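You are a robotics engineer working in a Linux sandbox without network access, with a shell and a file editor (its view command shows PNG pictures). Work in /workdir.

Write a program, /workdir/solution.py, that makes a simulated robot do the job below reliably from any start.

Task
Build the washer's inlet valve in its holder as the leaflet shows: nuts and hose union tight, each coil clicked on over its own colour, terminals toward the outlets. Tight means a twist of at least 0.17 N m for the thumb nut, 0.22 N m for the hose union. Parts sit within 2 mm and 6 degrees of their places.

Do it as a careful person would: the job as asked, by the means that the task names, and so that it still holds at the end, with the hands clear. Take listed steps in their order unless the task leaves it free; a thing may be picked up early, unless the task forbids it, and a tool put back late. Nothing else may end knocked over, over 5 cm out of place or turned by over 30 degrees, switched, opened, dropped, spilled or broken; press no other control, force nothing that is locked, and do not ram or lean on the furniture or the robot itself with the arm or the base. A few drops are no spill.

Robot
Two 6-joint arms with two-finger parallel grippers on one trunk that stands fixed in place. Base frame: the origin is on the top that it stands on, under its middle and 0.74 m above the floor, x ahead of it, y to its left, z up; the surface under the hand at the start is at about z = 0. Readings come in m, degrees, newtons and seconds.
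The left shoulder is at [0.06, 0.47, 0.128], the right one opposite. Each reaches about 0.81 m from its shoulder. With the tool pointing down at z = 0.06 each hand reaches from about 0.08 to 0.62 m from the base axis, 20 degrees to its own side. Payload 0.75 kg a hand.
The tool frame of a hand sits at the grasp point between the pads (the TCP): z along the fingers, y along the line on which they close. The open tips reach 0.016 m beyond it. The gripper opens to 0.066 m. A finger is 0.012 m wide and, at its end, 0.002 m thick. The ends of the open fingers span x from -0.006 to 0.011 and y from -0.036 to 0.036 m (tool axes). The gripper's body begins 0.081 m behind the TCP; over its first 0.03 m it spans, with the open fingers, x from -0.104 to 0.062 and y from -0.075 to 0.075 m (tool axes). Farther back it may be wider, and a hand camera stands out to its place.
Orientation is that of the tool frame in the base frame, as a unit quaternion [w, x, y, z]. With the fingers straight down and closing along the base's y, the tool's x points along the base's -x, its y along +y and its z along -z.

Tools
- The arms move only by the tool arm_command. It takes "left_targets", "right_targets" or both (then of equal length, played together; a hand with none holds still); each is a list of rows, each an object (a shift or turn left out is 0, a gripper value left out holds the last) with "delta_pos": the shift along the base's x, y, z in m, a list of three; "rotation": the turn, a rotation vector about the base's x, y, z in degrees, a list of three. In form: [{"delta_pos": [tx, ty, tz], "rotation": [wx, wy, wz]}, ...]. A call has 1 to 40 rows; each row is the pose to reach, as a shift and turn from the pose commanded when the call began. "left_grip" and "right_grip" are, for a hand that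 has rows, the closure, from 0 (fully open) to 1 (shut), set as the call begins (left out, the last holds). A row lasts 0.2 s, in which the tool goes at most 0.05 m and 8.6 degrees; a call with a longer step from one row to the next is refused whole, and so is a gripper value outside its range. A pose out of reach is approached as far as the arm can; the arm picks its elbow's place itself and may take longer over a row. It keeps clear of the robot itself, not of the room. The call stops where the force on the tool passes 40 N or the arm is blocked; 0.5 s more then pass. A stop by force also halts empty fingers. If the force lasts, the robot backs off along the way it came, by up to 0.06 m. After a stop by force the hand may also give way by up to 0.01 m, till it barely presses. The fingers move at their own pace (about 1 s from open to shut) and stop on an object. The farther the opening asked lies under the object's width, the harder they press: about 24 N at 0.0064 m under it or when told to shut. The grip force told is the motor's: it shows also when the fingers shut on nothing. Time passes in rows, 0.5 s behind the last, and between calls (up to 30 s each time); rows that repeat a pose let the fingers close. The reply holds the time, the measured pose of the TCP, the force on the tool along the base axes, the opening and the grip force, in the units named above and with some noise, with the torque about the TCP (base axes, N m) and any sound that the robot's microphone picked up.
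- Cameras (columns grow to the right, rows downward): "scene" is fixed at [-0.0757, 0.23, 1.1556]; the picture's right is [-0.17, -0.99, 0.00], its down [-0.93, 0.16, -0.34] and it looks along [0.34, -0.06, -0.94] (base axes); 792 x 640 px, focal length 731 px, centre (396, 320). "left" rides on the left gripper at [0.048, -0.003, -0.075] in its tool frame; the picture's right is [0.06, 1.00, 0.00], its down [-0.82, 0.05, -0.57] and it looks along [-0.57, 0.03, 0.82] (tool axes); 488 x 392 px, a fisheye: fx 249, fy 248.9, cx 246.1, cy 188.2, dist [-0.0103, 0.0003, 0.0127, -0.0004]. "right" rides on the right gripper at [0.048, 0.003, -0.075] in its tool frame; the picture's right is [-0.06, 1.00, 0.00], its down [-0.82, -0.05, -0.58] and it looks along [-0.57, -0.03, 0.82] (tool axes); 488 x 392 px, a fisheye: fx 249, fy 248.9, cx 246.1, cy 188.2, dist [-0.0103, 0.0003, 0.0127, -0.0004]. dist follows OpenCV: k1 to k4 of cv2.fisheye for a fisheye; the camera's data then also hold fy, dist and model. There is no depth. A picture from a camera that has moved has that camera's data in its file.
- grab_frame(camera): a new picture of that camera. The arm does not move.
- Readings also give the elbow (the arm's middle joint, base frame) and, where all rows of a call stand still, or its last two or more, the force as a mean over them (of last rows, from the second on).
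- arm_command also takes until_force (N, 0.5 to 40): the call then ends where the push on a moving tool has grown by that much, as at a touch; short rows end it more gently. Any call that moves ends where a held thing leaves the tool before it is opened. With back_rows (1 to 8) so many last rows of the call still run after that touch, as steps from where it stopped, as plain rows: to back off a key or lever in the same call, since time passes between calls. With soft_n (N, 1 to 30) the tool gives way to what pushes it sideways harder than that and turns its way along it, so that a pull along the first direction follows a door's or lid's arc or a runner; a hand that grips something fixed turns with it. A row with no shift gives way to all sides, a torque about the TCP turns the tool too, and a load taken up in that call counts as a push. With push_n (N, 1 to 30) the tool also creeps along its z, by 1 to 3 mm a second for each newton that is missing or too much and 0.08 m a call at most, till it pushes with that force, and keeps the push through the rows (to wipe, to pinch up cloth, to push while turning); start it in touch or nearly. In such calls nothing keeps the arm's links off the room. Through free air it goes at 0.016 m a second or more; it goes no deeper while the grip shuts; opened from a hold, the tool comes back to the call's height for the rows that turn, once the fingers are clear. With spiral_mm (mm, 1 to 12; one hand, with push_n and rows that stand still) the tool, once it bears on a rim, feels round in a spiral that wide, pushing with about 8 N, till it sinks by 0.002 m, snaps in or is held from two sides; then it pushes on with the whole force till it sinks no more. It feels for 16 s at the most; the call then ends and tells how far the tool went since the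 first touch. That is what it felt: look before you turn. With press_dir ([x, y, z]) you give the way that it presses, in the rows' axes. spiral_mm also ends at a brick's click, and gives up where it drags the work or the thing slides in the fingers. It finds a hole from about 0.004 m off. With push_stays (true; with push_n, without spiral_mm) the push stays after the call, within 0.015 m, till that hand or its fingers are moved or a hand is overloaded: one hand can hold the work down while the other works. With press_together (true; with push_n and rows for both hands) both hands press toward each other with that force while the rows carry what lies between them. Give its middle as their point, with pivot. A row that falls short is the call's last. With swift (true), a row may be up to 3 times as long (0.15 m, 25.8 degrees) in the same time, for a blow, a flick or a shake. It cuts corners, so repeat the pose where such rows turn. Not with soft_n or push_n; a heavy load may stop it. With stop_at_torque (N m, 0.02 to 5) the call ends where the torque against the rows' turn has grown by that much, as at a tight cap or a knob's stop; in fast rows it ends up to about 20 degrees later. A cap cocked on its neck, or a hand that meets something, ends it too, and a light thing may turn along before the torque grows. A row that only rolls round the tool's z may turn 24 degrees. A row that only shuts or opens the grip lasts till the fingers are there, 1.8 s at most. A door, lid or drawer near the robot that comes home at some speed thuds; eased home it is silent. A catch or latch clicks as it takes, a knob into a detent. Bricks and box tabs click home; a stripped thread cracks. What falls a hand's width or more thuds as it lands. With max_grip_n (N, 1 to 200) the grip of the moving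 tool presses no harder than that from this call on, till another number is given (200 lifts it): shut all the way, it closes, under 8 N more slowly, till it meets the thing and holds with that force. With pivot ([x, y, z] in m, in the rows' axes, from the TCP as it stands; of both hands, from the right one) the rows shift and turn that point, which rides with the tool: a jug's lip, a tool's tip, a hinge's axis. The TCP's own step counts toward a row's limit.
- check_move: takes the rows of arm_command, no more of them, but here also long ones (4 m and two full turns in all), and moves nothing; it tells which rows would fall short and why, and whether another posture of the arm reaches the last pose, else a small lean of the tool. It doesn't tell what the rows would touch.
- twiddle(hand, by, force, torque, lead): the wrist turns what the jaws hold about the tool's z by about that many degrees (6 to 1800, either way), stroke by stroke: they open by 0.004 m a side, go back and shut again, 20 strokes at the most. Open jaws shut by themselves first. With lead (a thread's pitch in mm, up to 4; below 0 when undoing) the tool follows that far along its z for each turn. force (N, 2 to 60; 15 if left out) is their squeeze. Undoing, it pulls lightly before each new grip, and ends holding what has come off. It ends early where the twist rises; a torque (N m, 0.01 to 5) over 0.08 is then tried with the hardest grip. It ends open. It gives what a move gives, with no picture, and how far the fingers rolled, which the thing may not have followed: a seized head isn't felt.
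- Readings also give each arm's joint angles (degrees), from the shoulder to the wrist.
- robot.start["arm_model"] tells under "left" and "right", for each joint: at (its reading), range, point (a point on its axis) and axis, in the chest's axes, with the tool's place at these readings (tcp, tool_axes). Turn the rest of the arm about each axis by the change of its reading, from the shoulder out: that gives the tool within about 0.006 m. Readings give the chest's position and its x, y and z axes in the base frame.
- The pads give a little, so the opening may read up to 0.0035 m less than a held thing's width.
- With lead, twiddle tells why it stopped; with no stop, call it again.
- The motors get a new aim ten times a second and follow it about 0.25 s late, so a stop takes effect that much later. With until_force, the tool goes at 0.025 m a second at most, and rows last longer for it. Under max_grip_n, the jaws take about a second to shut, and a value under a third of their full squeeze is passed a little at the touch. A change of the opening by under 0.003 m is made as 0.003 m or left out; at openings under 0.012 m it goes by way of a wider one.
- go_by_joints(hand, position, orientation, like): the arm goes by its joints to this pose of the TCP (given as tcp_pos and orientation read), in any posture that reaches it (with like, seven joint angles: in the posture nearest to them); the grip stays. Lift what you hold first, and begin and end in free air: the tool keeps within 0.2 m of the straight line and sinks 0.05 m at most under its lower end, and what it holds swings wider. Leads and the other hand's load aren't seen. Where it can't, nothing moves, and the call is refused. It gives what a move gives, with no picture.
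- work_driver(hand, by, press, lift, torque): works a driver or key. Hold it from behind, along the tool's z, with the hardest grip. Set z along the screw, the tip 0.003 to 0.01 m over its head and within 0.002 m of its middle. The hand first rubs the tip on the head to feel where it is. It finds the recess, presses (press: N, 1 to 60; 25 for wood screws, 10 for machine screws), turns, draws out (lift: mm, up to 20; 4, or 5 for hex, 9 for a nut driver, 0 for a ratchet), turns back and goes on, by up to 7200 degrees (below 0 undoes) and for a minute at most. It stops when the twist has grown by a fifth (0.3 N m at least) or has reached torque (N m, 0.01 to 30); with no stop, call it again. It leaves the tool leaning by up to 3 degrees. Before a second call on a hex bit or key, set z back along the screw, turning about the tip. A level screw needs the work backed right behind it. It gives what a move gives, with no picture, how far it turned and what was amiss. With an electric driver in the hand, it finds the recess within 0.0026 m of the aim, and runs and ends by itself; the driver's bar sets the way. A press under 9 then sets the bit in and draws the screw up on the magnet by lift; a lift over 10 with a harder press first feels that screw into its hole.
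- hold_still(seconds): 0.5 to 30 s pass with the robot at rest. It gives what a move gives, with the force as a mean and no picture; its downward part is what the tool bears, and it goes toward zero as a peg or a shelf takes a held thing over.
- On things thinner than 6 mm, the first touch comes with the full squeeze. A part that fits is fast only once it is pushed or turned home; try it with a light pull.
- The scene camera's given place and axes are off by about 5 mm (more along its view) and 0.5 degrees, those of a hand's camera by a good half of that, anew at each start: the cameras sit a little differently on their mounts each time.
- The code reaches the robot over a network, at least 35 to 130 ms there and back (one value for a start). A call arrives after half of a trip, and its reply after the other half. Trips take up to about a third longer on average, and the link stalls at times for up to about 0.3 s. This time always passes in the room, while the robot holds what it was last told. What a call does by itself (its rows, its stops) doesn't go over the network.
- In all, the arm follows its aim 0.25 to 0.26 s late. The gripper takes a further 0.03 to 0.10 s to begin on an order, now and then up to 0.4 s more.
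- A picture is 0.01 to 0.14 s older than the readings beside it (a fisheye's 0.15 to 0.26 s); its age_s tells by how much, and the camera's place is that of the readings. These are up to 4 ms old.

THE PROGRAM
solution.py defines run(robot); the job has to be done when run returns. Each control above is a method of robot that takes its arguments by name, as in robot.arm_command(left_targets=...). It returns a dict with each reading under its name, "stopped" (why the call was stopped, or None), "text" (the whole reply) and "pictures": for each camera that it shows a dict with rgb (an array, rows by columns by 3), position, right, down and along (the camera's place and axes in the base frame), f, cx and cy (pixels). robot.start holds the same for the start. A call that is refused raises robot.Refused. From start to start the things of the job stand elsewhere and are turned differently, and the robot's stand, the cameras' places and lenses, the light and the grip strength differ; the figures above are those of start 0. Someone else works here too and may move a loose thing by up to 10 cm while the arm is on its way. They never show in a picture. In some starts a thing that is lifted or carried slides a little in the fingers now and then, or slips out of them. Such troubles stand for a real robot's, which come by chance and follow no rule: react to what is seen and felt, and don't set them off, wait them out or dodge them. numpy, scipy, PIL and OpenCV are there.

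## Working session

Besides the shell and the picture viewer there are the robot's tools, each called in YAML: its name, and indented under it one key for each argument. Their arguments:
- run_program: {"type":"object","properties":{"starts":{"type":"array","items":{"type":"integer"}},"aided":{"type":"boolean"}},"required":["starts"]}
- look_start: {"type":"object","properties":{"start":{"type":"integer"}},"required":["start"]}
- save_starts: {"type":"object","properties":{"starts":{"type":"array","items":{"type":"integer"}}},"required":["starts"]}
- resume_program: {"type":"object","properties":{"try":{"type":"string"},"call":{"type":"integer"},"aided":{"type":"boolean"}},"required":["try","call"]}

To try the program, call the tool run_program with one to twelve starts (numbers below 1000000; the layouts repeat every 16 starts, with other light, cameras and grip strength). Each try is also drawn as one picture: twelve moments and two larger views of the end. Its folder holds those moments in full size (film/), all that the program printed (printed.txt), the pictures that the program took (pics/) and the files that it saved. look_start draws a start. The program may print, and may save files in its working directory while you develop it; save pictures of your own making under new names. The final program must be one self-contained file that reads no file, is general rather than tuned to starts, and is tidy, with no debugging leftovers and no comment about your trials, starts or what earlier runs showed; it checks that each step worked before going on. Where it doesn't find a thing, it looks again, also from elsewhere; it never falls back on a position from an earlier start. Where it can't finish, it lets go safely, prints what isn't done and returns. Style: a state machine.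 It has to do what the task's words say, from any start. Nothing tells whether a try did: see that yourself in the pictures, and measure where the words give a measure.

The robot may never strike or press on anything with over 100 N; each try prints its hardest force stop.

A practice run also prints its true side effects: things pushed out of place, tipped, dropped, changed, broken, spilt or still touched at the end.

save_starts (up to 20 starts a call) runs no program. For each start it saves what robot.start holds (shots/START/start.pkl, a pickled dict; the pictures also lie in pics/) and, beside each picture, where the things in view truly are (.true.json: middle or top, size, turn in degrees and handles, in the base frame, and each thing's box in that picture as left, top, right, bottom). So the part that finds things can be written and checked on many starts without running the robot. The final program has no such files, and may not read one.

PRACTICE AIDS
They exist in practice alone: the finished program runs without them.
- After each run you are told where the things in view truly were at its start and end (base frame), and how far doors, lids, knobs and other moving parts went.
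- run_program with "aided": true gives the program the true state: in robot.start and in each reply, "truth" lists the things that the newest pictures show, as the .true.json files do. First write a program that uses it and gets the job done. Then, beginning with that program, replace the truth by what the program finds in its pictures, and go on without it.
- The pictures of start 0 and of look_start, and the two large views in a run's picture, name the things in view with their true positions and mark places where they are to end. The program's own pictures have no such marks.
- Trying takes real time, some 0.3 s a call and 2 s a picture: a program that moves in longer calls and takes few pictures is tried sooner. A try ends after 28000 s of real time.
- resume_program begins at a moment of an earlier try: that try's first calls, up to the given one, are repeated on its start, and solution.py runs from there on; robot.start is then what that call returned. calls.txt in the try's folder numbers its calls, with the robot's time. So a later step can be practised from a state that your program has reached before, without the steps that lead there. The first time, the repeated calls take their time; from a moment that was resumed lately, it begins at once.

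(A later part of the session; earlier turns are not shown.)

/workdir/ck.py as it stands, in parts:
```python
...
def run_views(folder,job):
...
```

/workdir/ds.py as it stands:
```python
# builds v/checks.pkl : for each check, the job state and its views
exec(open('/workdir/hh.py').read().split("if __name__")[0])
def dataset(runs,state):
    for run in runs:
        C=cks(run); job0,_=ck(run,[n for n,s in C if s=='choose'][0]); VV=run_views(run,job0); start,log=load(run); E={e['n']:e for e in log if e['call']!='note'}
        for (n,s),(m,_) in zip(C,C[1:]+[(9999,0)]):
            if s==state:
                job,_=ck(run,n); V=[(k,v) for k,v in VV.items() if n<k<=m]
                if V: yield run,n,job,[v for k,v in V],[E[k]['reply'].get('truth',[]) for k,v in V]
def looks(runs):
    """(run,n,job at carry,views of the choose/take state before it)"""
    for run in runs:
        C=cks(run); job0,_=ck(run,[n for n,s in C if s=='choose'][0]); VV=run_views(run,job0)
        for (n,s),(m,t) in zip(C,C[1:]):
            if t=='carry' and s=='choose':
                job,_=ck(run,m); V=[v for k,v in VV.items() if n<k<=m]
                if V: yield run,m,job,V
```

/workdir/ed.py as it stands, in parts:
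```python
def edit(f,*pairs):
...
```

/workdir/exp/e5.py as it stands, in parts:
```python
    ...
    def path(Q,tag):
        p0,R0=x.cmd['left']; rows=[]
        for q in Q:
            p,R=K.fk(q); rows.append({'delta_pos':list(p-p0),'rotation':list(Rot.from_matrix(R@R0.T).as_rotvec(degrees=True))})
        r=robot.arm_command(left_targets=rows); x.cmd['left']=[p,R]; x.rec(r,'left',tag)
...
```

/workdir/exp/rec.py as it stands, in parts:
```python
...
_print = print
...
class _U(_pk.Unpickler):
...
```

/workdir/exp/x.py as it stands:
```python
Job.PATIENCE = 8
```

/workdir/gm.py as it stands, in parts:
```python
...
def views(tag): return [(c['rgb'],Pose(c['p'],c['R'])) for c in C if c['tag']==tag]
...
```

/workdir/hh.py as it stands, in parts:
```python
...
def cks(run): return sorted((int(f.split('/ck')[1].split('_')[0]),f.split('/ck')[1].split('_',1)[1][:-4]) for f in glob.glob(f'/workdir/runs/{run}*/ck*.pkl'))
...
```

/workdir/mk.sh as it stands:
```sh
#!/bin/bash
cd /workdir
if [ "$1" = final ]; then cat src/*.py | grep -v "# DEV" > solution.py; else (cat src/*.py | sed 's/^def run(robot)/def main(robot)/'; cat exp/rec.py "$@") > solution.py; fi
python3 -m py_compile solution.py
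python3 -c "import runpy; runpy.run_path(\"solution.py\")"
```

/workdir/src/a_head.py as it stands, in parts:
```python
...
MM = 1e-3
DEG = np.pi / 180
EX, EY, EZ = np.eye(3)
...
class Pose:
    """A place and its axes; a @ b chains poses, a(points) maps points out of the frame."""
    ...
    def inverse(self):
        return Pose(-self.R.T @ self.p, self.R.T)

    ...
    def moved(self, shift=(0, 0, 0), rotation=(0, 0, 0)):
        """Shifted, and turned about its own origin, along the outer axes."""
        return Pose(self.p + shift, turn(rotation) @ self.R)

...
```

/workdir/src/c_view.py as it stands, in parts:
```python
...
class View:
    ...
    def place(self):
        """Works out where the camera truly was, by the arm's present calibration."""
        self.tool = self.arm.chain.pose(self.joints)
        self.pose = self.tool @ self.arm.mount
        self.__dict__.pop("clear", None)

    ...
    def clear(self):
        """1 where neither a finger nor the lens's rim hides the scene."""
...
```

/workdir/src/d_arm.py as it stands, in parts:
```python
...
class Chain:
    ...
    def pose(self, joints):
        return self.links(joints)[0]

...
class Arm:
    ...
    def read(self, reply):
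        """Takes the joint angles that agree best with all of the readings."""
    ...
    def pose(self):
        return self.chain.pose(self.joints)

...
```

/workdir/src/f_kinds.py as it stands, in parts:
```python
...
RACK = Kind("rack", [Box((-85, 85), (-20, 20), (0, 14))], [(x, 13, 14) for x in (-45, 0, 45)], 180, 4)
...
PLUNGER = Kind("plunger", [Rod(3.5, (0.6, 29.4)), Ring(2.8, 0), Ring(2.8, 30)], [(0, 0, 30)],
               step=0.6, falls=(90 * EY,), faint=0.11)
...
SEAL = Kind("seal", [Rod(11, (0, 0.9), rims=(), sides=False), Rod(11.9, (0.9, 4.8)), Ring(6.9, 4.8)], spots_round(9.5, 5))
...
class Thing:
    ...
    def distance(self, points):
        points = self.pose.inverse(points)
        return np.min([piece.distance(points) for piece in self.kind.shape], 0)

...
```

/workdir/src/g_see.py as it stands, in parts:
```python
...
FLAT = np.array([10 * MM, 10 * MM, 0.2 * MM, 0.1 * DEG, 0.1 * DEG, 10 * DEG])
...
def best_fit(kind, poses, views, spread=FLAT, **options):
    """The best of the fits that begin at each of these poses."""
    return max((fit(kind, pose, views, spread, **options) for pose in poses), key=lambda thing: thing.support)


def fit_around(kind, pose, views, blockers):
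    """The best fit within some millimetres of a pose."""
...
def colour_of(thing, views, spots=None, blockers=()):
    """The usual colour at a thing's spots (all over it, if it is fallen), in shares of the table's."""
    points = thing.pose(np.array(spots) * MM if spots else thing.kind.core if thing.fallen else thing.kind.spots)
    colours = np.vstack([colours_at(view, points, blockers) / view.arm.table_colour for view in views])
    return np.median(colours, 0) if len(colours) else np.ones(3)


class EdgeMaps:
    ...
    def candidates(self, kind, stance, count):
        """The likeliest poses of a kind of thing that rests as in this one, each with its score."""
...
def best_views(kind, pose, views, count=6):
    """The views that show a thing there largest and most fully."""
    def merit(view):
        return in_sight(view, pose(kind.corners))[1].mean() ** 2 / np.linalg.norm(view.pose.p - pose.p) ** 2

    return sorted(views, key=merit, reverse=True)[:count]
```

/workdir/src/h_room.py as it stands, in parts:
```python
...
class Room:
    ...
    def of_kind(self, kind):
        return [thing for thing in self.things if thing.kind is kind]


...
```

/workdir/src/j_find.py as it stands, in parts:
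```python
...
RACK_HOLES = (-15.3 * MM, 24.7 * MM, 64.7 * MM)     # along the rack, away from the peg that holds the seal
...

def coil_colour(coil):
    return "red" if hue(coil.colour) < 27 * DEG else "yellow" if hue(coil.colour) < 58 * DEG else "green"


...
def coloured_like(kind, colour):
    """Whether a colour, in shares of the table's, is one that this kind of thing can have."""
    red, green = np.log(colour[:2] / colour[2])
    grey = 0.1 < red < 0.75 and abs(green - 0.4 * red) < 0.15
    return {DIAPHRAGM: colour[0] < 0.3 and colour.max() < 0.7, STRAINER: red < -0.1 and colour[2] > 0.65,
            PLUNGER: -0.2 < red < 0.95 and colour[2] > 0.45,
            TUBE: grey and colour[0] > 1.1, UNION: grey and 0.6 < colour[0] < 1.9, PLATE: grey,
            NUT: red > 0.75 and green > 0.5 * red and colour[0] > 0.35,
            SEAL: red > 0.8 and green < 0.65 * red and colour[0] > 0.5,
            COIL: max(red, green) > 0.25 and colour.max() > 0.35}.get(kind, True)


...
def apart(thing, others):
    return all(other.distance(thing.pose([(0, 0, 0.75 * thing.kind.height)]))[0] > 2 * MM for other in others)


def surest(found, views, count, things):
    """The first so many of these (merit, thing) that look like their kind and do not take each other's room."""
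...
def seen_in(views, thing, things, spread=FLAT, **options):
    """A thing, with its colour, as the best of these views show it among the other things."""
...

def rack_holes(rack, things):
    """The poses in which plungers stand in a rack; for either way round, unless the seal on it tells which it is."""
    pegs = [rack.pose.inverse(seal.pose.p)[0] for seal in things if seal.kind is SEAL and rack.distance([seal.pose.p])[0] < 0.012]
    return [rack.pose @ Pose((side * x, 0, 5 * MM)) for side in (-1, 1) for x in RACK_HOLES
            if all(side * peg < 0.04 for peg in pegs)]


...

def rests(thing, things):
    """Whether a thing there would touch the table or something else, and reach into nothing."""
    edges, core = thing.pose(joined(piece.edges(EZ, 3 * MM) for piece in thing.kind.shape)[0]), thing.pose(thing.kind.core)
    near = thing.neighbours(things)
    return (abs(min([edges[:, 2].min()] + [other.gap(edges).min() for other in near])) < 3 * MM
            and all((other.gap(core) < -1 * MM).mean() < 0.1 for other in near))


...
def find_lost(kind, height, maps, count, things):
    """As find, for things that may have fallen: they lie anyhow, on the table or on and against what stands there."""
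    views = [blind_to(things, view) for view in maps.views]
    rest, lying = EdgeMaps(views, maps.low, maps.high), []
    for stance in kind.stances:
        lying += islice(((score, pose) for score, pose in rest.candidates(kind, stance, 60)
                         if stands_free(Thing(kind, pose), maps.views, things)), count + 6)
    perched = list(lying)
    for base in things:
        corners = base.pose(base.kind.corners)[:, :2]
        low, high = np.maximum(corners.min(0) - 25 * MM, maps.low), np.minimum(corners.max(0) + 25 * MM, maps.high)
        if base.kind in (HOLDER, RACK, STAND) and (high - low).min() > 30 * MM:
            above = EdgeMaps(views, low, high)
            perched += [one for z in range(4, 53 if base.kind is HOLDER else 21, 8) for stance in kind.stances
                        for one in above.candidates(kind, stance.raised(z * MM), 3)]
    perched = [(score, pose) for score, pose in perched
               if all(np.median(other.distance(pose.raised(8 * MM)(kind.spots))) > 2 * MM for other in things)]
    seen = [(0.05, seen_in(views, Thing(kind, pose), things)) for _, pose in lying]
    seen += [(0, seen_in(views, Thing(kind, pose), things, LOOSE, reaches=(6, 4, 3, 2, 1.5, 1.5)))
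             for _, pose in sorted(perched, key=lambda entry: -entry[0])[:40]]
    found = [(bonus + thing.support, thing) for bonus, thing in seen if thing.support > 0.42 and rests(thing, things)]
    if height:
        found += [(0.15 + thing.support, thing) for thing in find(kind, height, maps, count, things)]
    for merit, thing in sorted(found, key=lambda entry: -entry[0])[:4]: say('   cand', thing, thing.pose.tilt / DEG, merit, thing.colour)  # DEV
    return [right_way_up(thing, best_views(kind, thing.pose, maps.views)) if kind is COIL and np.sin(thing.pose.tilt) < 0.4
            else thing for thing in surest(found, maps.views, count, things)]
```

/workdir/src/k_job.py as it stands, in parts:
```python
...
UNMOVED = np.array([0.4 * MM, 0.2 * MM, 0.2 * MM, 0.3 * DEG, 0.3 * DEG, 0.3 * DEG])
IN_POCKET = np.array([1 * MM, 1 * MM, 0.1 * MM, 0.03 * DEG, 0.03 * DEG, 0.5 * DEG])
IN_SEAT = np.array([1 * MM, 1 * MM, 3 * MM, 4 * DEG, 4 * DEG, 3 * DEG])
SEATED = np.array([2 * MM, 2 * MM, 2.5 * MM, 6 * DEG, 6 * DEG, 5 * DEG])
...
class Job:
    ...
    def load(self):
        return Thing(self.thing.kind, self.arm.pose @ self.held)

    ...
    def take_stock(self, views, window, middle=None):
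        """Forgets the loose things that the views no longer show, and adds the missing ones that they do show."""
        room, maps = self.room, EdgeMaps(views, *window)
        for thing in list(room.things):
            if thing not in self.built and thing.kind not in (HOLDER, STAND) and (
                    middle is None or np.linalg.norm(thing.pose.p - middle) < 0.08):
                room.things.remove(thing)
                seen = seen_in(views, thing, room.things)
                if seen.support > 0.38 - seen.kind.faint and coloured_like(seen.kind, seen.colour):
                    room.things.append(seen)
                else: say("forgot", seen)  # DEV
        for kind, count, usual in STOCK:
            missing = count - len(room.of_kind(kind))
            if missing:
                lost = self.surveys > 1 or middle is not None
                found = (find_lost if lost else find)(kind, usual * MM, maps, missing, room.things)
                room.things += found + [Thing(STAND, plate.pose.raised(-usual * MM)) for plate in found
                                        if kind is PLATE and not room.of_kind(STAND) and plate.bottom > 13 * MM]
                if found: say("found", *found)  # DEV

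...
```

```bash
cd /workdir && export OMP_NUM_THREADS=1 OPENBLAS_NUM_THREADS=1; cat > t25.py <<'EOF'
exec(open('/workdir/ds.py').read())
say=lambda *a:_print(*map(_fmt,a),flush=True)
np.set_printoptions(precision=2,suppress=True,linewidth=200)
def test(tag,V,things,truth):
    rack=[t for t in things if t.kind is RACK][0]; others=[t for t in things if t.kind not in(PLUNGER,RACK)]
    r=seen_in(V,rack,others)
    if r.support<.4: return
    for h in rack_holes(r,others):
        B=best_views(PLUNGER,h,V); s=fit_around(PLUNGER,h,B,[r])
        n=best_fit(PLUNGER,[h.moved((x*MM,y*MM,0)) for x in(-1.2,0,1.2) for y in (-1.2,0,1.2)],B,np.r_[1*MM,1*MM,FLAT[2:]],reaches=(1.5,1.5,1.5),blockers=[r])
        tr=[t for t in truth if t['name']=='plunger' and abs(t['centre'][2]-.02)<.0012 and t.get('tilt',0)<10 and np.hypot(*(np.array(t['centre'][:2])-h.p[:2]))<.018]
        c=lambda t,sp=None:(lambda c:np.r_[np.log(c[0]/c[2]),c[2]])(colour_of(t,B,sp,[r]))
        say(tag,'TRUE ' if tr or not truth else 'empty','wide',s.support,np.linalg.norm(s.pose.p-h.p)*1000,c(s),'narrow',n.support,np.linalg.norm(n.pose.p-h.p)*1000,c(n),c(n,[(0,0,z) for z in (24,26,28,30)]),'rack',c(r))
for run in sys.argv[1:]:
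    C=cks(run); job,_=ck(run,[n for n,s in C if s=='choose'][0]); VV=run_views(run,job); start,log=load(run); E={e['n']:e for e in log if e['call']!='note'}
    test(run+' survey',[v for k,v in VV.items() if k<=108],job.room.things,[])
    for n,s in C:
        if s=='search':
            job,_=ck(run,n); K=[k for k in VV if n<k<=min([m for m,s in C if m>n]+[9999])][:4]
            if len(K)>1 and job.thing and np.linalg.norm(job.thing.middle-job.room.of_kind(RACK)[0].pose.p)<.12:
                test('%s %d'%(run,n),[VV[k] for k in K],job.room.things,[t for k in K for t in E[k]['reply'].get('truth',[])])
    del VV,log,E; _U.views.clear()
EOF
timeout 570 python3 t25.py 040_start55 040_start56 040_start57 040_start58 040_start59 039_start52 039_start53 038_start49 034_start54 036_start45 034_start43 2>&1 | cut -c1-200
```

```text
040_start55 survey TRUE  wide 0.45 0.34 [0.37 1.13] narrow 0.44 0.20 [0.36 1.13] [0.41 1.05] rack [0.71 0.83]
040_start55 survey TRUE  wide 0.40 0.28 [0.38 1.12] narrow 0.40 0.19 [0.38 1.12] [0.4  1.09] rack [0.68 0.85]
040_start55 survey TRUE  wide 0.35 0.25 [0.37 1.14] narrow 0.35 0.17 [0.37 1.14] [0.39 1.1 ] rack [0.65 0.88]
040_start55 357 empty wide 0.22 3.96 [0.48 0.88] narrow 0.20 0.09044 [0.61 0.84] [0.91 0.61] rack [0.6  0.92]
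040_start55 357 TRUE  wide 0.29 0.11 [0.3  1.25] narrow 0.29 0.05564 [0.3  1.25] [0.34 1.19] rack [0.6  0.92]
040_start55 357 TRUE  wide 0.40 5.56 [0.81 0.58] narrow 0.39 0.07642 [0.29 1.25] [0.34 1.19] rack [0.6  0.92]
040_start56 survey TRUE  wide 0.57 0.35 [0.45 1.17] narrow 0.56 0.21 [0.45 1.16] [0.46 1.11] rack [1.03 0.84]
040_start56 survey TRUE  wide 0.54 0.70 [0.49 1.15] narrow 0.52 0.18 [0.49 1.16] [0.5  1.13] rack [1.05 0.83]
040_start56 survey TRUE  wide 0.48 0.16 [0.42 1.32] narrow 0.47 0.08111 [0.43 1.32] [0.43 1.32] rack [1.05 0.84]
040_start56 258 TRUE  wide 0.55 0.32 [0.53 1.05] narrow 0.55 0.21 [0.53 1.05] [0.56 1.18] rack [0.99 0.94]
040_start56 258 TRUE  wide 0.48 0.72 [0.57 1.36] narrow 0.46 0.14 [0.58 1.36] [0.58 1.3 ] rack [0.99 0.94]
040_start56 258 empty wide 0.20 6.83 [0.96 0.97] narrow 0.17 0.12 [0.97 0.96] [0.97 0.95] rack [0.99 0.94]
040_start56 371 empty wide 0.19 6.86 [1.51 0.37] narrow 0.15 0.05455 [1.37 0.45] [1.38 0.45] rack [1.07 0.8 ]
040_start56 371 empty wide 0.20 1.13 [1.33 0.54] narrow 0.20 1.17 [1.33 0.54] [1.32 0.54] rack [1.07 0.8 ]
040_start56 371 empty wide 0.33 4.95 [1.06 0.55] narrow 0.16 1.65 [0.97 0.79] [0.96 0.79] rack [1.07 0.8 ]
040_start57 survey TRUE  wide 0.62 0.16 [0.48 1.31] narrow 0.62 0.11 [0.48 1.31] [0.5  1.21] rack [0.91 0.89]
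040_start57 survey TRUE  wide 0.60 0.0934 [0.47 1.32] narrow 0.60 0.06016 [0.47 1.32] [0.52 1.25] rack [0.94 0.9 ]
040_start57 survey TRUE  wide 0.64 0.16 [0.44 1.37] narrow 0.64 0.11 [0.44 1.37] [0.43 1.37] rack [0.94 0.9 ]
040_start57 259 TRUE  wide 0.64 0.59 [0.49 1.04] narrow 0.63 0.27 [0.49 1.05] [0.57 0.82] rack [0.87 0.84]
040_start57 259 TRUE  wide 0.57 0.29 [0.45 1.19] narrow 0.57 0.17 [0.45 1.19] [0.45 1.19] rack [0.87 0.84]
040_start57 259 empty wide 0.34 1.70 [0.78 0.71] narrow 0.34 1.70 [0.79 0.7 ] [0.94 0.71] rack [0.87 0.84]
040_start57 363 empty wide 0.13 4.25 [1.09 0.68] narrow 0.098 1.65 [1.02 0.79] [1.03 0.77] rack [0.95 0.85]
040_start57 363 empty wide 0.16 4.04 [1.16 0.62] narrow 0.11 2.15 [0.97 0.83] [0.97 0.84] rack [0.95 0.85]
040_start57 363 empty wide 0.30 1.03 [1.1  0.42] narrow 0.29 1.06 [1.1  0.42] [1.09 0.42] rack [0.95 0.85]
040_start58 survey TRUE  wide 0.57 0.29 [0.45 1.18] narrow 0.57 0.15 [0.45 1.17] [0.47 1.06] rack [0.95 0.86]
040_start58 survey TRUE  wide 0.60 0.22 [0.45 1.21] narrow 0.60 0.16 [0.46 1.2 ] [0.44 1.13] rack [0.86 0.86]
040_start58 survey TRUE  wide 0.60 0.22 [0.43 1.37] narrow 0.59 0.13 [0.43 1.37] [0.48 1.27] rack [0.9  0.86]
040_start58 276 TRUE  wide 0.59 0.55 [0.48 0.88] narrow 0.58 0.40 [0.48 0.87] [0.54 0.9 ] rack [0.97 0.8 ]
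040_start58 276 TRUE  wide 0.56 0.37 [0.44 1.11] narrow 0.55 0.24 [0.44 1.11] [0.46 1.12] rack [0.97 0.8 ]
040_start58 276 empty wide 0.28 3.65 [0.99 0.65] narrow 0.24 1.69 [0.98 0.6 ] [1.   0.57] rack [0.97 0.8 ]
040_start58 487 empty wide 0.15 3.21 [0.93 0.87] narrow 0.11 2.14 [0.95 0.84] [0.94 0.86] rack [0.83 0.97]
040_start58 487 empty wide 0.21 0.31 [0.79 1.02] narrow 0.20 0.20 [0.79 1.02] [0.82 0.98] rack [0.83 0.97]
040_start58 487 empty wide 0.21 2.62 [0.85 0.96] narrow 0.19 1.52 [0.83 0.99] [0.82 1.01] rack [0.83 0.97]
040_start58 527 empty wide 0.56 3.59 [1.62 0.1 ] narrow 0.30 2.06 [1.94 0.08] [1.83 0.08] rack [0.84 0.97]
040_start58 527 empty wide 0.18 0.24 [0.88 0.89] narrow 0.18 0.09064 [0.88 0.9 ] [0.88 0.9 ] rack [0.84 0.97]
040_start58 527 empty wide 0.21 5.65 [0.8  0.99] narrow 0.15 0.14 [0.83 0.96] [0.81 0.98] rack [0.84 0.97]
040_start59 survey TRUE  wide 0.53 0.89 [0.71 1.5 ] narrow 0.52 0.11 [0.71 1.53] [0.68 1.17] rack [1.02 1.01]
040_start59 survey TRUE  wide 0.57 0.23 [0.71 1.51] narrow 0.57 0.14 [0.71 1.51] [0.71 1.25] rack [1.01 1.02]
040_start59 survey TRUE  wide 0.53 0.24 [0.72 1.5 ] narrow 0.53 0.16 [0.72 1.5 ] [0.55 1.1 ] rack [1.01 1.02]
040_start59 288 TRUE  wide 0.52 1.22 [0.62 1.42] narrow 0.52 1.21 [0.62 1.43] [0.62 1.42] rack [1.18 0.87]
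040_start59 288 empty wide 0.31 4.23 [1.42 0.35] narrow 0.16 1.79 [1.25 0.74] [1.28 0.68] rack [1.18 0.87]
040_start59 288 empty wide 0.28 6.77 [1.15 0.57] narrow 0.17 0.98 [1.2  0.76] [1.19 0.76] rack [1.18 0.87]
039_start52 survey TRUE  wide 0.57 0.21 [0.53 1.18] narrow 0.56 0.06504 [0.53 1.18] [0.55 1.11] rack [0.93 0.91]
039_start52 survey TRUE  wide 0.56 0.24 [0.54 1.29] narrow 0.56 0.08001 [0.54 1.29] [0.51 1.18] rack [0.98 0.85]
039_start52 survey TRUE  wide 0.53 1.05 [0.53 1.38] narrow 0.52 0.09704 [0.5  1.42] [0.5 1.3] rack [0.98 0.85]
039_start52 493 empty wide 0.18 0.27 [1.03 0.79] narrow 0.18 0.15 [1.03 0.79] [1.08 0.74] rack [0.94 0.88]
039_start52 493 empty wide 0.16 4.32 [1.25 0.6 ] narrow 0.14 0.24 [1.02 0.79] [1.09 0.74] rack [0.94 0.88]
039_start52 493 empty wide 0.24 6.57 [0.89 0.91] narrow 0.15 1.12 [0.84 0.98] [0.87 0.95] rack [0.94 0.88]
039_start53 survey TRUE  wide 0.54 0.24 [0.56 1.22] narrow 0.53 0.12 [0.56 1.21] [0.61 1.11] rack [1.04 0.84]
039_start53 survey TRUE  wide 0.53 0.27 [0.64 1.23] narrow 0.53 0.17 [0.65 1.22] [0.57 1.18] rack [1.02 0.87]
039_start53 survey TRUE  wide 0.55 0.20 [0.48 1.54] narrow 0.55 0.13 [0.48 1.54] [0.54 1.44] rack [1.02 0.88]
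039_start53 309 TRUE  wide 0.45 0.13 [0.55 1.41] narrow 0.45 0.0659 [0.55 1.41] [0.54 1.28] rack [1.01 0.88]
039_start53 309 TRUE  wide 0.46 0.17 [0.56 1.45] narrow 0.45 0.11 [0.56 1.46] [0.56 1.34] rack [1.01 0.88]
039_start53 309 empty wide 0.36 4.44 [1.12 0.48] narrow 0.15 0.16 [1.08 0.77] [1.08 0.77] rack [1.01 0.88]
039_start53 381 empty wide 0.16 3.57 [1.06 0.8 ] narrow 0.11 0.09694 [1.08 0.77] [1.07 0.78] rack [0.99 0.92]
039_start53 381 empty wide 0.25 5.18 [0.96 0.95] narrow 0.16 0.18 [0.95 0.96] [0.95 0.97] rack [0.99 0.92]
039_start53 381 empty wide 0.38 3.73 [1.14 0.48] narrow 0.13 1.14 [1.15 0.54] [1.15 0.54] rack [0.99 0.92]
038_start49 survey TRUE  wide 0.53 0.95 [0.54 1.06] narrow 0.52 1.02 [0.55 1.05] [0.49 1.  ] rack [0.85 0.88]
038_start49 survey TRUE  wide 0.49 0.39 [0.54 1.12] narrow 0.48 0.15 [0.54 1.12] [0.47 1.03] rack [0.84 0.88]
038_start49 survey TRUE  wide 0.51 0.0235 [0.53 1.26] narrow 0.51 0.007372 [0.53 1.26] [0.53 1.14] rack [0.82 0.94]
038_start49 277 TRUE  wide 0.49 0.21 [0.52 1.21] narrow 0.49 0.11 [0.52 1.21] [0.45 1.13] rack [0.84 0.97]
038_start49 277 TRUE  wide 0.48 0.98 [0.52 1.2 ] narrow 0.47 1.08 [0.52 1.2 ] [0.53 1.17] rack [0.84 0.97]
038_start49 277 empty wide 0.17 1.36 [1.02 0.74] narrow 0.16 1.31 [1.02 0.74] [1.01 0.75] rack [0.84 0.97]
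034_start54 survey TRUE  wide 0.51 0.26 [0.4  0.96] narrow 0.51 0.16 [0.4  0.96] [0.41 0.94] rack [0.87 0.75]
034_start54 survey TRUE  wide 0.53 0.41 [0.45 0.96] narrow 0.53 0.30 [0.45 0.96] [0.49 0.86] rack [0.86 0.77]
034_start54 survey TRUE  wide 0.47 0.34 [0.45 1.07] narrow 0.47 0.24 [0.45 1.07] [0.47 1.  ] rack [0.81 0.8 ]
036_start45 survey TRUE  wide 0.58 0.13 [0.41 1.05] narrow 0.58 0.09669 [0.41 1.05] [0.44 0.99] rack [0.74 0.86]
036_start45 survey TRUE  wide 0.53 0.26 [0.4  1.14] narrow 0.52 0.19 [0.4  1.14] [0.4  1.07] rack [0.7 0.9]
036_start45 survey TRUE  wide 0.47 0.19 [0.37 1.11] narrow 0.47 0.11 [0.37 1.11] [0.44 1.  ] rack [0.7 0.9]
034_start43 survey TRUE  wide 0.49 0.31 [0.58 1.34] narrow 0.49 0.17 [0.57 1.34] [0.57 1.1 ] rack [0.86 1.  ]
034_start43 survey TRUE  wide 0.53 0.11 [0.55 1.42] narrow 0.53 0.05952 [0.55 1.42] [0.53 1.24] rack [0.86 0.99]
034_start43 survey TRUE  wide 0.53 0.23 [0.54 1.38] narrow 0.52 0.16 [0.54 1.38] [0.42 1.09] rack [0.86 0.99]
```

```bash
cd /workdir && export OMP_NUM_THREADS=1 OPENBLAS_NUM_THREADS=1; cat > /tmp/e.py <<'EOF'
import sys; sys.path.insert(0,'/workdir')
from ed import edit
edit('src/j_find.py',
 (('def rack_holes(','def rests('),'''def racked(rack, views, things):
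    """The plungers that stand in a rack, greyer than its wood. The seal, if it is there, tells which end has the holes."""
    pegs = [rack.pose.inverse(seal.pose.p)[0] for seal in things if seal.kind is SEAL and rack.distance([seal.pose.p])[0] < 0.012]
    shifts = [(x, y, 0) for x, y in product((-1.2 * MM, 0, 1.2 * MM), repeat=2)]
    for side, x in product([side for side in (-1, 1) if all(side * peg < 0.04 for peg in pegs)], RACK_HOLES):
        hole = rack.pose @ Pose((side * x, 0, 5 * MM))
        near = best_views(PLUNGER, hole, views)
        seen = best_fit(PLUNGER, map(hole.moved, shifts), near, IN_POCKET, reaches=(1.5, 1.5, 1.5), blockers=[rack])
        seen.colour = colour_of(seen, near)
        if seen.support > 0.25 and redness(seen.colour) < 0.8 * redness(colour_of(rack, near)):
            yield seen


def find(kind, height, maps, count, things):
    """Up to so many things of a kind, besides these things, that stand as they were laid out."""
    if kind is PLUNGER:
        found = [(seen.support, seen) for rack in things if rack.kind is RACK for seen in racked(rack, maps.views, things)]
    else:
        seen = [(score, seen_in(maps.views, Thing(kind, pose), things))
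                for score, pose in maps.candidates(kind, Pose(height * EZ), count + (2 if kind.period else 8))
                if apart(Thing(kind, pose), things)]
        found = [(score + thing.support, thing) for score, thing in seen if thing.support > 0.42]
    return surest([(merit, thing) for merit, thing in found if apart(thing, things)], maps.views, count, things)


'''),
 ('''def coil_colour(''','''def redness(colour):
    return np.log(colour[0] / colour[2])


def coil_colour('''),
 ('[(0.15 + thing.support, thing) for','[(0.15 + kind.faint + thing.support, thing) for'))
edit('src/k_job.py',
 ('''IN_POCKET = np.array([1 * MM, 1 * MM, 0.1 * MM, 0.03 * DEG, 0.03 * DEG, 0.5 * DEG])
''',''),
 ('''np.linalg.norm(thing.pose.p - middle) < 0.08):
                room.things.remove(thing)
                seen = seen_in(views, thing, room.things)
                if seen.support > 0.38 - seen.kind.faint and coloured_like(seen.kind, seen.colour):
''','''np.linalg.norm(thing.pose.p - middle) < 0.065 + thing.kind.radius):
                room.things.remove(thing)
                seen = seen_in(views, thing, room.things)
                in_rack = thing.kind is PLUNGER and not thing.fallen and thing.bottom > 3 * MM      # better found by its hole
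                if seen.support > 0.38 and coloured_like(seen.kind, seen.colour) and not in_rack:
'''))
edit('src/g_see.py',('LOOSE = ','IN_POCKET = np.array([1 * MM, 1 * MM, 0.1 * MM, 0.03 * DEG, 0.03 * DEG, 0.5 * DEG])\nLOOSE = '))
EOF
python3 /tmp/e.py && ./mk.sh exp/x.py && cat > t18.py <<'EOF'
exec(open('/workdir/ds.py').read())
say=lambda *a:_print(*map(_fmt,a))
np.set_printoptions(precision=2,suppress=True,linewidth=200)
# search at a checkpoint, offline: t18.py RUN:N
def research(run,n):
    C=cks(run); n=[m for m,s in C if s=='search' and abs(m-n)<6][0]; job,_=ck(run,n); VV=run_views(run,job); V=[v for k,v in VV.items() if n<k<=min([m for m,s in C if m>n]+[9999])][:4]
    job.room.things.remove(job.thing); place=job.thing.middle; t0=time.time(); kind=job.thing.kind; known=len(job.room.of_kind(kind))
    job.take_stock(V,place[:2]+[[-.17],[.17]],place); say(run,n,len(V),'->',known,len(job.room.of_kind(kind)),[k.name for k in job.missing],time.time()-t0)
for a in sys.argv[1:]: research(a.split(':')[0],int(a.split(':')[1]))
EOF
(timeout 280 python3 t18.py 040_start57:259 040_start57:363 040_start58:276 040_start58:487 040_start59:288  > /tmp/b.txt 2>&1 &); timeout 280 python3 t18.py 040_start55:357 040_start56:258 040_start56:371 038_start49:277 039_start53:309 2>&1 | cut -c1-200; sleep 15; cut -c1-200 /tmp/b.txt; python3 t24.py
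```

```text
   cand plunger [136.5 -54.2   5.3] y103.9 s0.39 0.16 0.65 [1.68 1.43 1.25]
   cand plunger [146.1 -92.9   5.2] y103.9 s0.29 0.16 0.55 [1.68 1.44 1.25]
   cand plunger [ 164.2 -116.5   18.4] y-87.7 s0.43 89.72 0.43 [1.42 1.14 0.97]
found plunger [136.5 -54.2   5.3] y103.9 s0.39 plunger [146.1 -92.9   5.2] y103.9 s0.29 plunger [ 164.2 -116.5   18.4] y-87.7 s0.43
040_start55 357 4 -> 0 3 [] 11.55
forgot plunger [ 168.5 -114.5    5. ] y106.6 s0.48
   cand plunger [ 168.8 -114.9    5.2] y106.3 s0.46 0.06844 0.72 [2.42 1.77 1.36]
   cand plunger [187.5 -62.    3.6] y39.2 s0.51 89.99 0.56 [1.64 1.29 1.07]
   cand plunger [187.7 -61.8   5.4] y-141.3 s0.51 92.66 0.51 [1.66 1.31 1.09]
   cand plunger [186.5 -60.5   3.6] y-144.7 s0.47 90.20 0.47 [1.57 1.23 1.06]
found plunger [ 168.8 -114.9    5.2] y106.3 s0.46 plunger [187.5 -62.    3.6] y39.2 s0.51
040_start56 258 4 -> 2 3 [] 11.94
forgot plunger [ 186.6 -155.9    5.2] y106.3 s0.19
   cand plunger [ 151.6 -160.1    3.6] y115.7 s0.48 89.99 0.53 [1.53 1.14 0.9 ]
found plunger [ 151.6 -160.1    3.6] y115.7 s0.48
040_start56 371 4 -> 2 2 ['plunger'] 10.55
forgot plunger [ 144.2 -147.9    4.9] y96.5 s0.50
   cand plunger [ 144.4 -147.6    5. ] y96.3 s0.49 0.08776 0.75 [2.03 1.5  1.21]
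   cand plunger [ 138.9 -107.8    5.1] y96.3 s0.47 0.0878 0.73 [2.02 1.49 1.2 ]
found plunger [ 144.4 -147.6    5. ] y96.3 s0.49 plunger [ 138.9 -107.8    5.1] y96.3 s0.47
038_start49 277 4 -> 2 3 [] 11.27
   cand plunger [169.5 -50.8   5.2] y102.0 s0.45 0.07542 0.71 [2.55 1.88 1.46]
found plunger [169.5 -50.8   5.2] y102.0 s0.45
039_start53 309 4 -> 2 3 [] 12.29
   cand plunger [171.8 -39.3  16.3] y95.7 s0.61 89.40 0.61 [1.46 1.08 0.91]
   cand plunger [172.6 -39.   18.5] y-83.5 s0.55 90.49 0.55 [1.37 1.04 0.87]
found plunger [171.8 -39.3  16.3] y95.7 s0.61
040_start57 259 4 -> 2 3 [] 11.25
forgot seal [ 144.6 -138.1   21.9] y0.0 s0.26
   cand seal [ 144.6 -131.8   21.9] y0.0 s0.71 0.003686 0.86 [2.17 0.86 0.39]
found seal [ 144.6 -131.8   21.9] y0.0 s0.71
   cand plunger [156.6  15.3   3.5] y-9.6 s0.63 90.00 0.68 [2.07 1.33 0.75]
   cand plunger [ 79.  -80.    3.5] y-14.0 s0.51 90.00 0.56 [1.53 1.2  1.02]
   cand plunger [ 78.1 -81.3   1.4] y-12.1 s0.51 88.65 0.51 [1.53 1.18 0.99]
   cand plunger [159.4  23.4   0.7] y169.9 s0.42 90.37 0.42 [0.69 0.7  0.77]
found plunger [ 79.  -80.    3.5] y-14.0 s0.51
040_start57 363 4 -> 2 3 [] 10.90
forgot plunger [ 132.4 -190.1    5. ] y116.1 s0.56
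   cand plunger [ 132.5 -190.2    5.1] y116.1 s0.55 0.06982 0.81 [1.72 1.34 1.11]
found plunger [ 132.5 -190.2    5.1] y116.1 s0.55
040_start58 276 4 -> 2 2 ['plunger'] 10.83
   cand plunger [ 162.  -184.9   16.4] y24.9 s0.56 90.31 0.56 [1.81 1.34 1.08]
found plunger [ 162.  -184.9   16.4] y24.9 s0.56
040_start58 487 4 -> 2 3 [] 10.36
   cand plunger [  39.5 -187.1   18.5] y103.7 s0.51 89.28 0.51 [2.51 1.76 1.26]
   cand plunger [  39.1 -186.9   19.9] y-76.5 s0.51 91.10 0.51 [2.54 1.76 1.27]
found plunger [  39.5 -187.1   18.5] y103.7 s0.51
040_start59 288 2 -> 2 3 [] 5.74
plunger [ 155.4 -132.2    5.1] y103.8 s0.44 plunger [145.9 -93.3   5.2] y103.8 s0.40 plunger [136.3 -54.4   5.3] y103.8 s0.35
plunger [ 155.7 -131.9    5.1] y103.8 s0.41 plunger [136.6 -54.4   5.3] y103.8 s0.38 plunger [145.9 -93.1   5.2] y103.8 s0.34
```

```bash
cd /workdir && sed -i 's/PLUNGER: -0.2 < red < 0.95/PLUNGER: -0.2 < red < 0.85/' src/j_find.py && ./mk.sh exp/x.py && cat /tmp/rm.txt | tail -10 | cut -c1-520; rm -rf src_bak13; cp -r src src_bak13; export OMP_NUM_THREADS=1; timeout 200 python3 rm.py 27 | cut -c1-520; free -m
```

```text
start 19 [] 42 s
  body l1.5(9); hragm l2.7(0)[4s]; hragm l2.7(0)[6s]; hragm l2.7(0); unger l1.3(14)[3s]; unger r1.3(14)[3s]; unger r1.0(0);  tube l0.3(0);  tube l0.4(0);  tube l0.3(0); plate r2.1(14); b nut r2.5R(14); b nut l1.4(0); b nut r1.4(0); ainer l1.5(14); seal r1.9R(0); seal l1.7(0); union r0.4R(0); union l0.4(0); coil r0.8R(0); coil l0.6(0); coil r2.3R(0); coil l2.2(0); coil r2.7(0)
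start 20 [] 38 s
  body l1.5(9); hragm l2.7(0)[3s]; hragm l2.7(0)[6s]; hragm l2.7(0)[3s]; unger l1.3(14)[3s]; unger r1.3(14)[3s]; unger r0.6(0);  tube l0.3(0);  tube l0.6(0);  tube l0.4(0); plate r2.0(14); b nut r1.4R(0); b nut l1.4(0); b nut r2.3R(14); b nut r1.4(0); ainer l0.8(0); seal r2.0R(0); seal l1.7(0); union r0.4R(0); union l0.4(0); coil r0.8R(0); coil l0.7(0); coil r2.3R(0); coil l2.2(0); coil r2.2(0)
start 22 [] 38 s
  body l1.0(0); hragm l2.7(0)[5s]; hragm l2.7(0)[3s]; hragm l2.7(0)[3s]; unger r1.7(14)[4s]; unger r1.3(14)[4s]; unger r0.6(0);  tube l0.3(0);  tube l0.3(0);  tube l0.4(0); plate r3.7(14); b nut r1.4R(0); b nut l1.4(0); b nut r1.4(0); ainer l1.2(0); seal r2.0R(0); seal l1.7(0); union r0.4R(0); union l0.4(0); coil l1.9(0); coil r2.3R(0); coil l2.2(0); coil r2.2(0)
start 23 [] 38 s
  body l1.4(0); hragm l2.7(0)[5s]; hragm l3.2(0); hragm l3.5(14); unger l0.6(0); unger l1.3(14); unger r0.6(0);  tube l0.3(0);  tube l0.3(0);  tube l0.5(0); plate r2.0(14); b nut r2.3R(14); b nut l1.5(0); b nut r2.7R(14); b nut l1.5(0); ainer l1.9(25); seal r2.6R(0); seal l2.1(0); union r0.4R(0); union l0.4(0); coil r0.8R(0); coil l0.7(0); coil r2.4R(0); coil l2.3(0); coil r2.2(0)
start 24 [] 36 s
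  body l1.5(9); hragm l2.7(0)[4s]; hragm l2.7(0); hragm l2.7(0); unger l0.7(0); unger l1.3(14); unger r0.9(0);  tube l0.3(0);  tube l0.3(0);  tube l0.3(0); plate r3.3(34); b nut r1.4R(0); b nut l1.4(0); b nut r1.4(0); ainer l1.9(25); seal r1.9R(0); seal l1.7(0); union r0.4R(0); union l0.4(0); coil r0.7R(0); coil l0.6(0); coil r2.3R(0); coil l2.2(0); coil r2.5(0)
start 27 [] 27 s
  body l1.1(0); hragm l2.7(0)[4s]; hragm l2.7(0)[4s]; hragm l3.4(14); unger r0.7(0); unger r0.6(0); unger r0.6(0);  tube l0.3(0);  tube l0.3(0);  tube l0.4(0); plate r1.4(0); b nut r1.4R(0); b nut l1.4(0); b nut r1.4(0); ainer l1.1(0); seal r2.2(0); union r0.4(0); coil r0.7(0); coil r2.4(0); coil r2.3(0)
               total        used        free      shared  buff/cache   available
Mem:            3987         396        2798          13        1044        3590
Swap:              0           0           0
```

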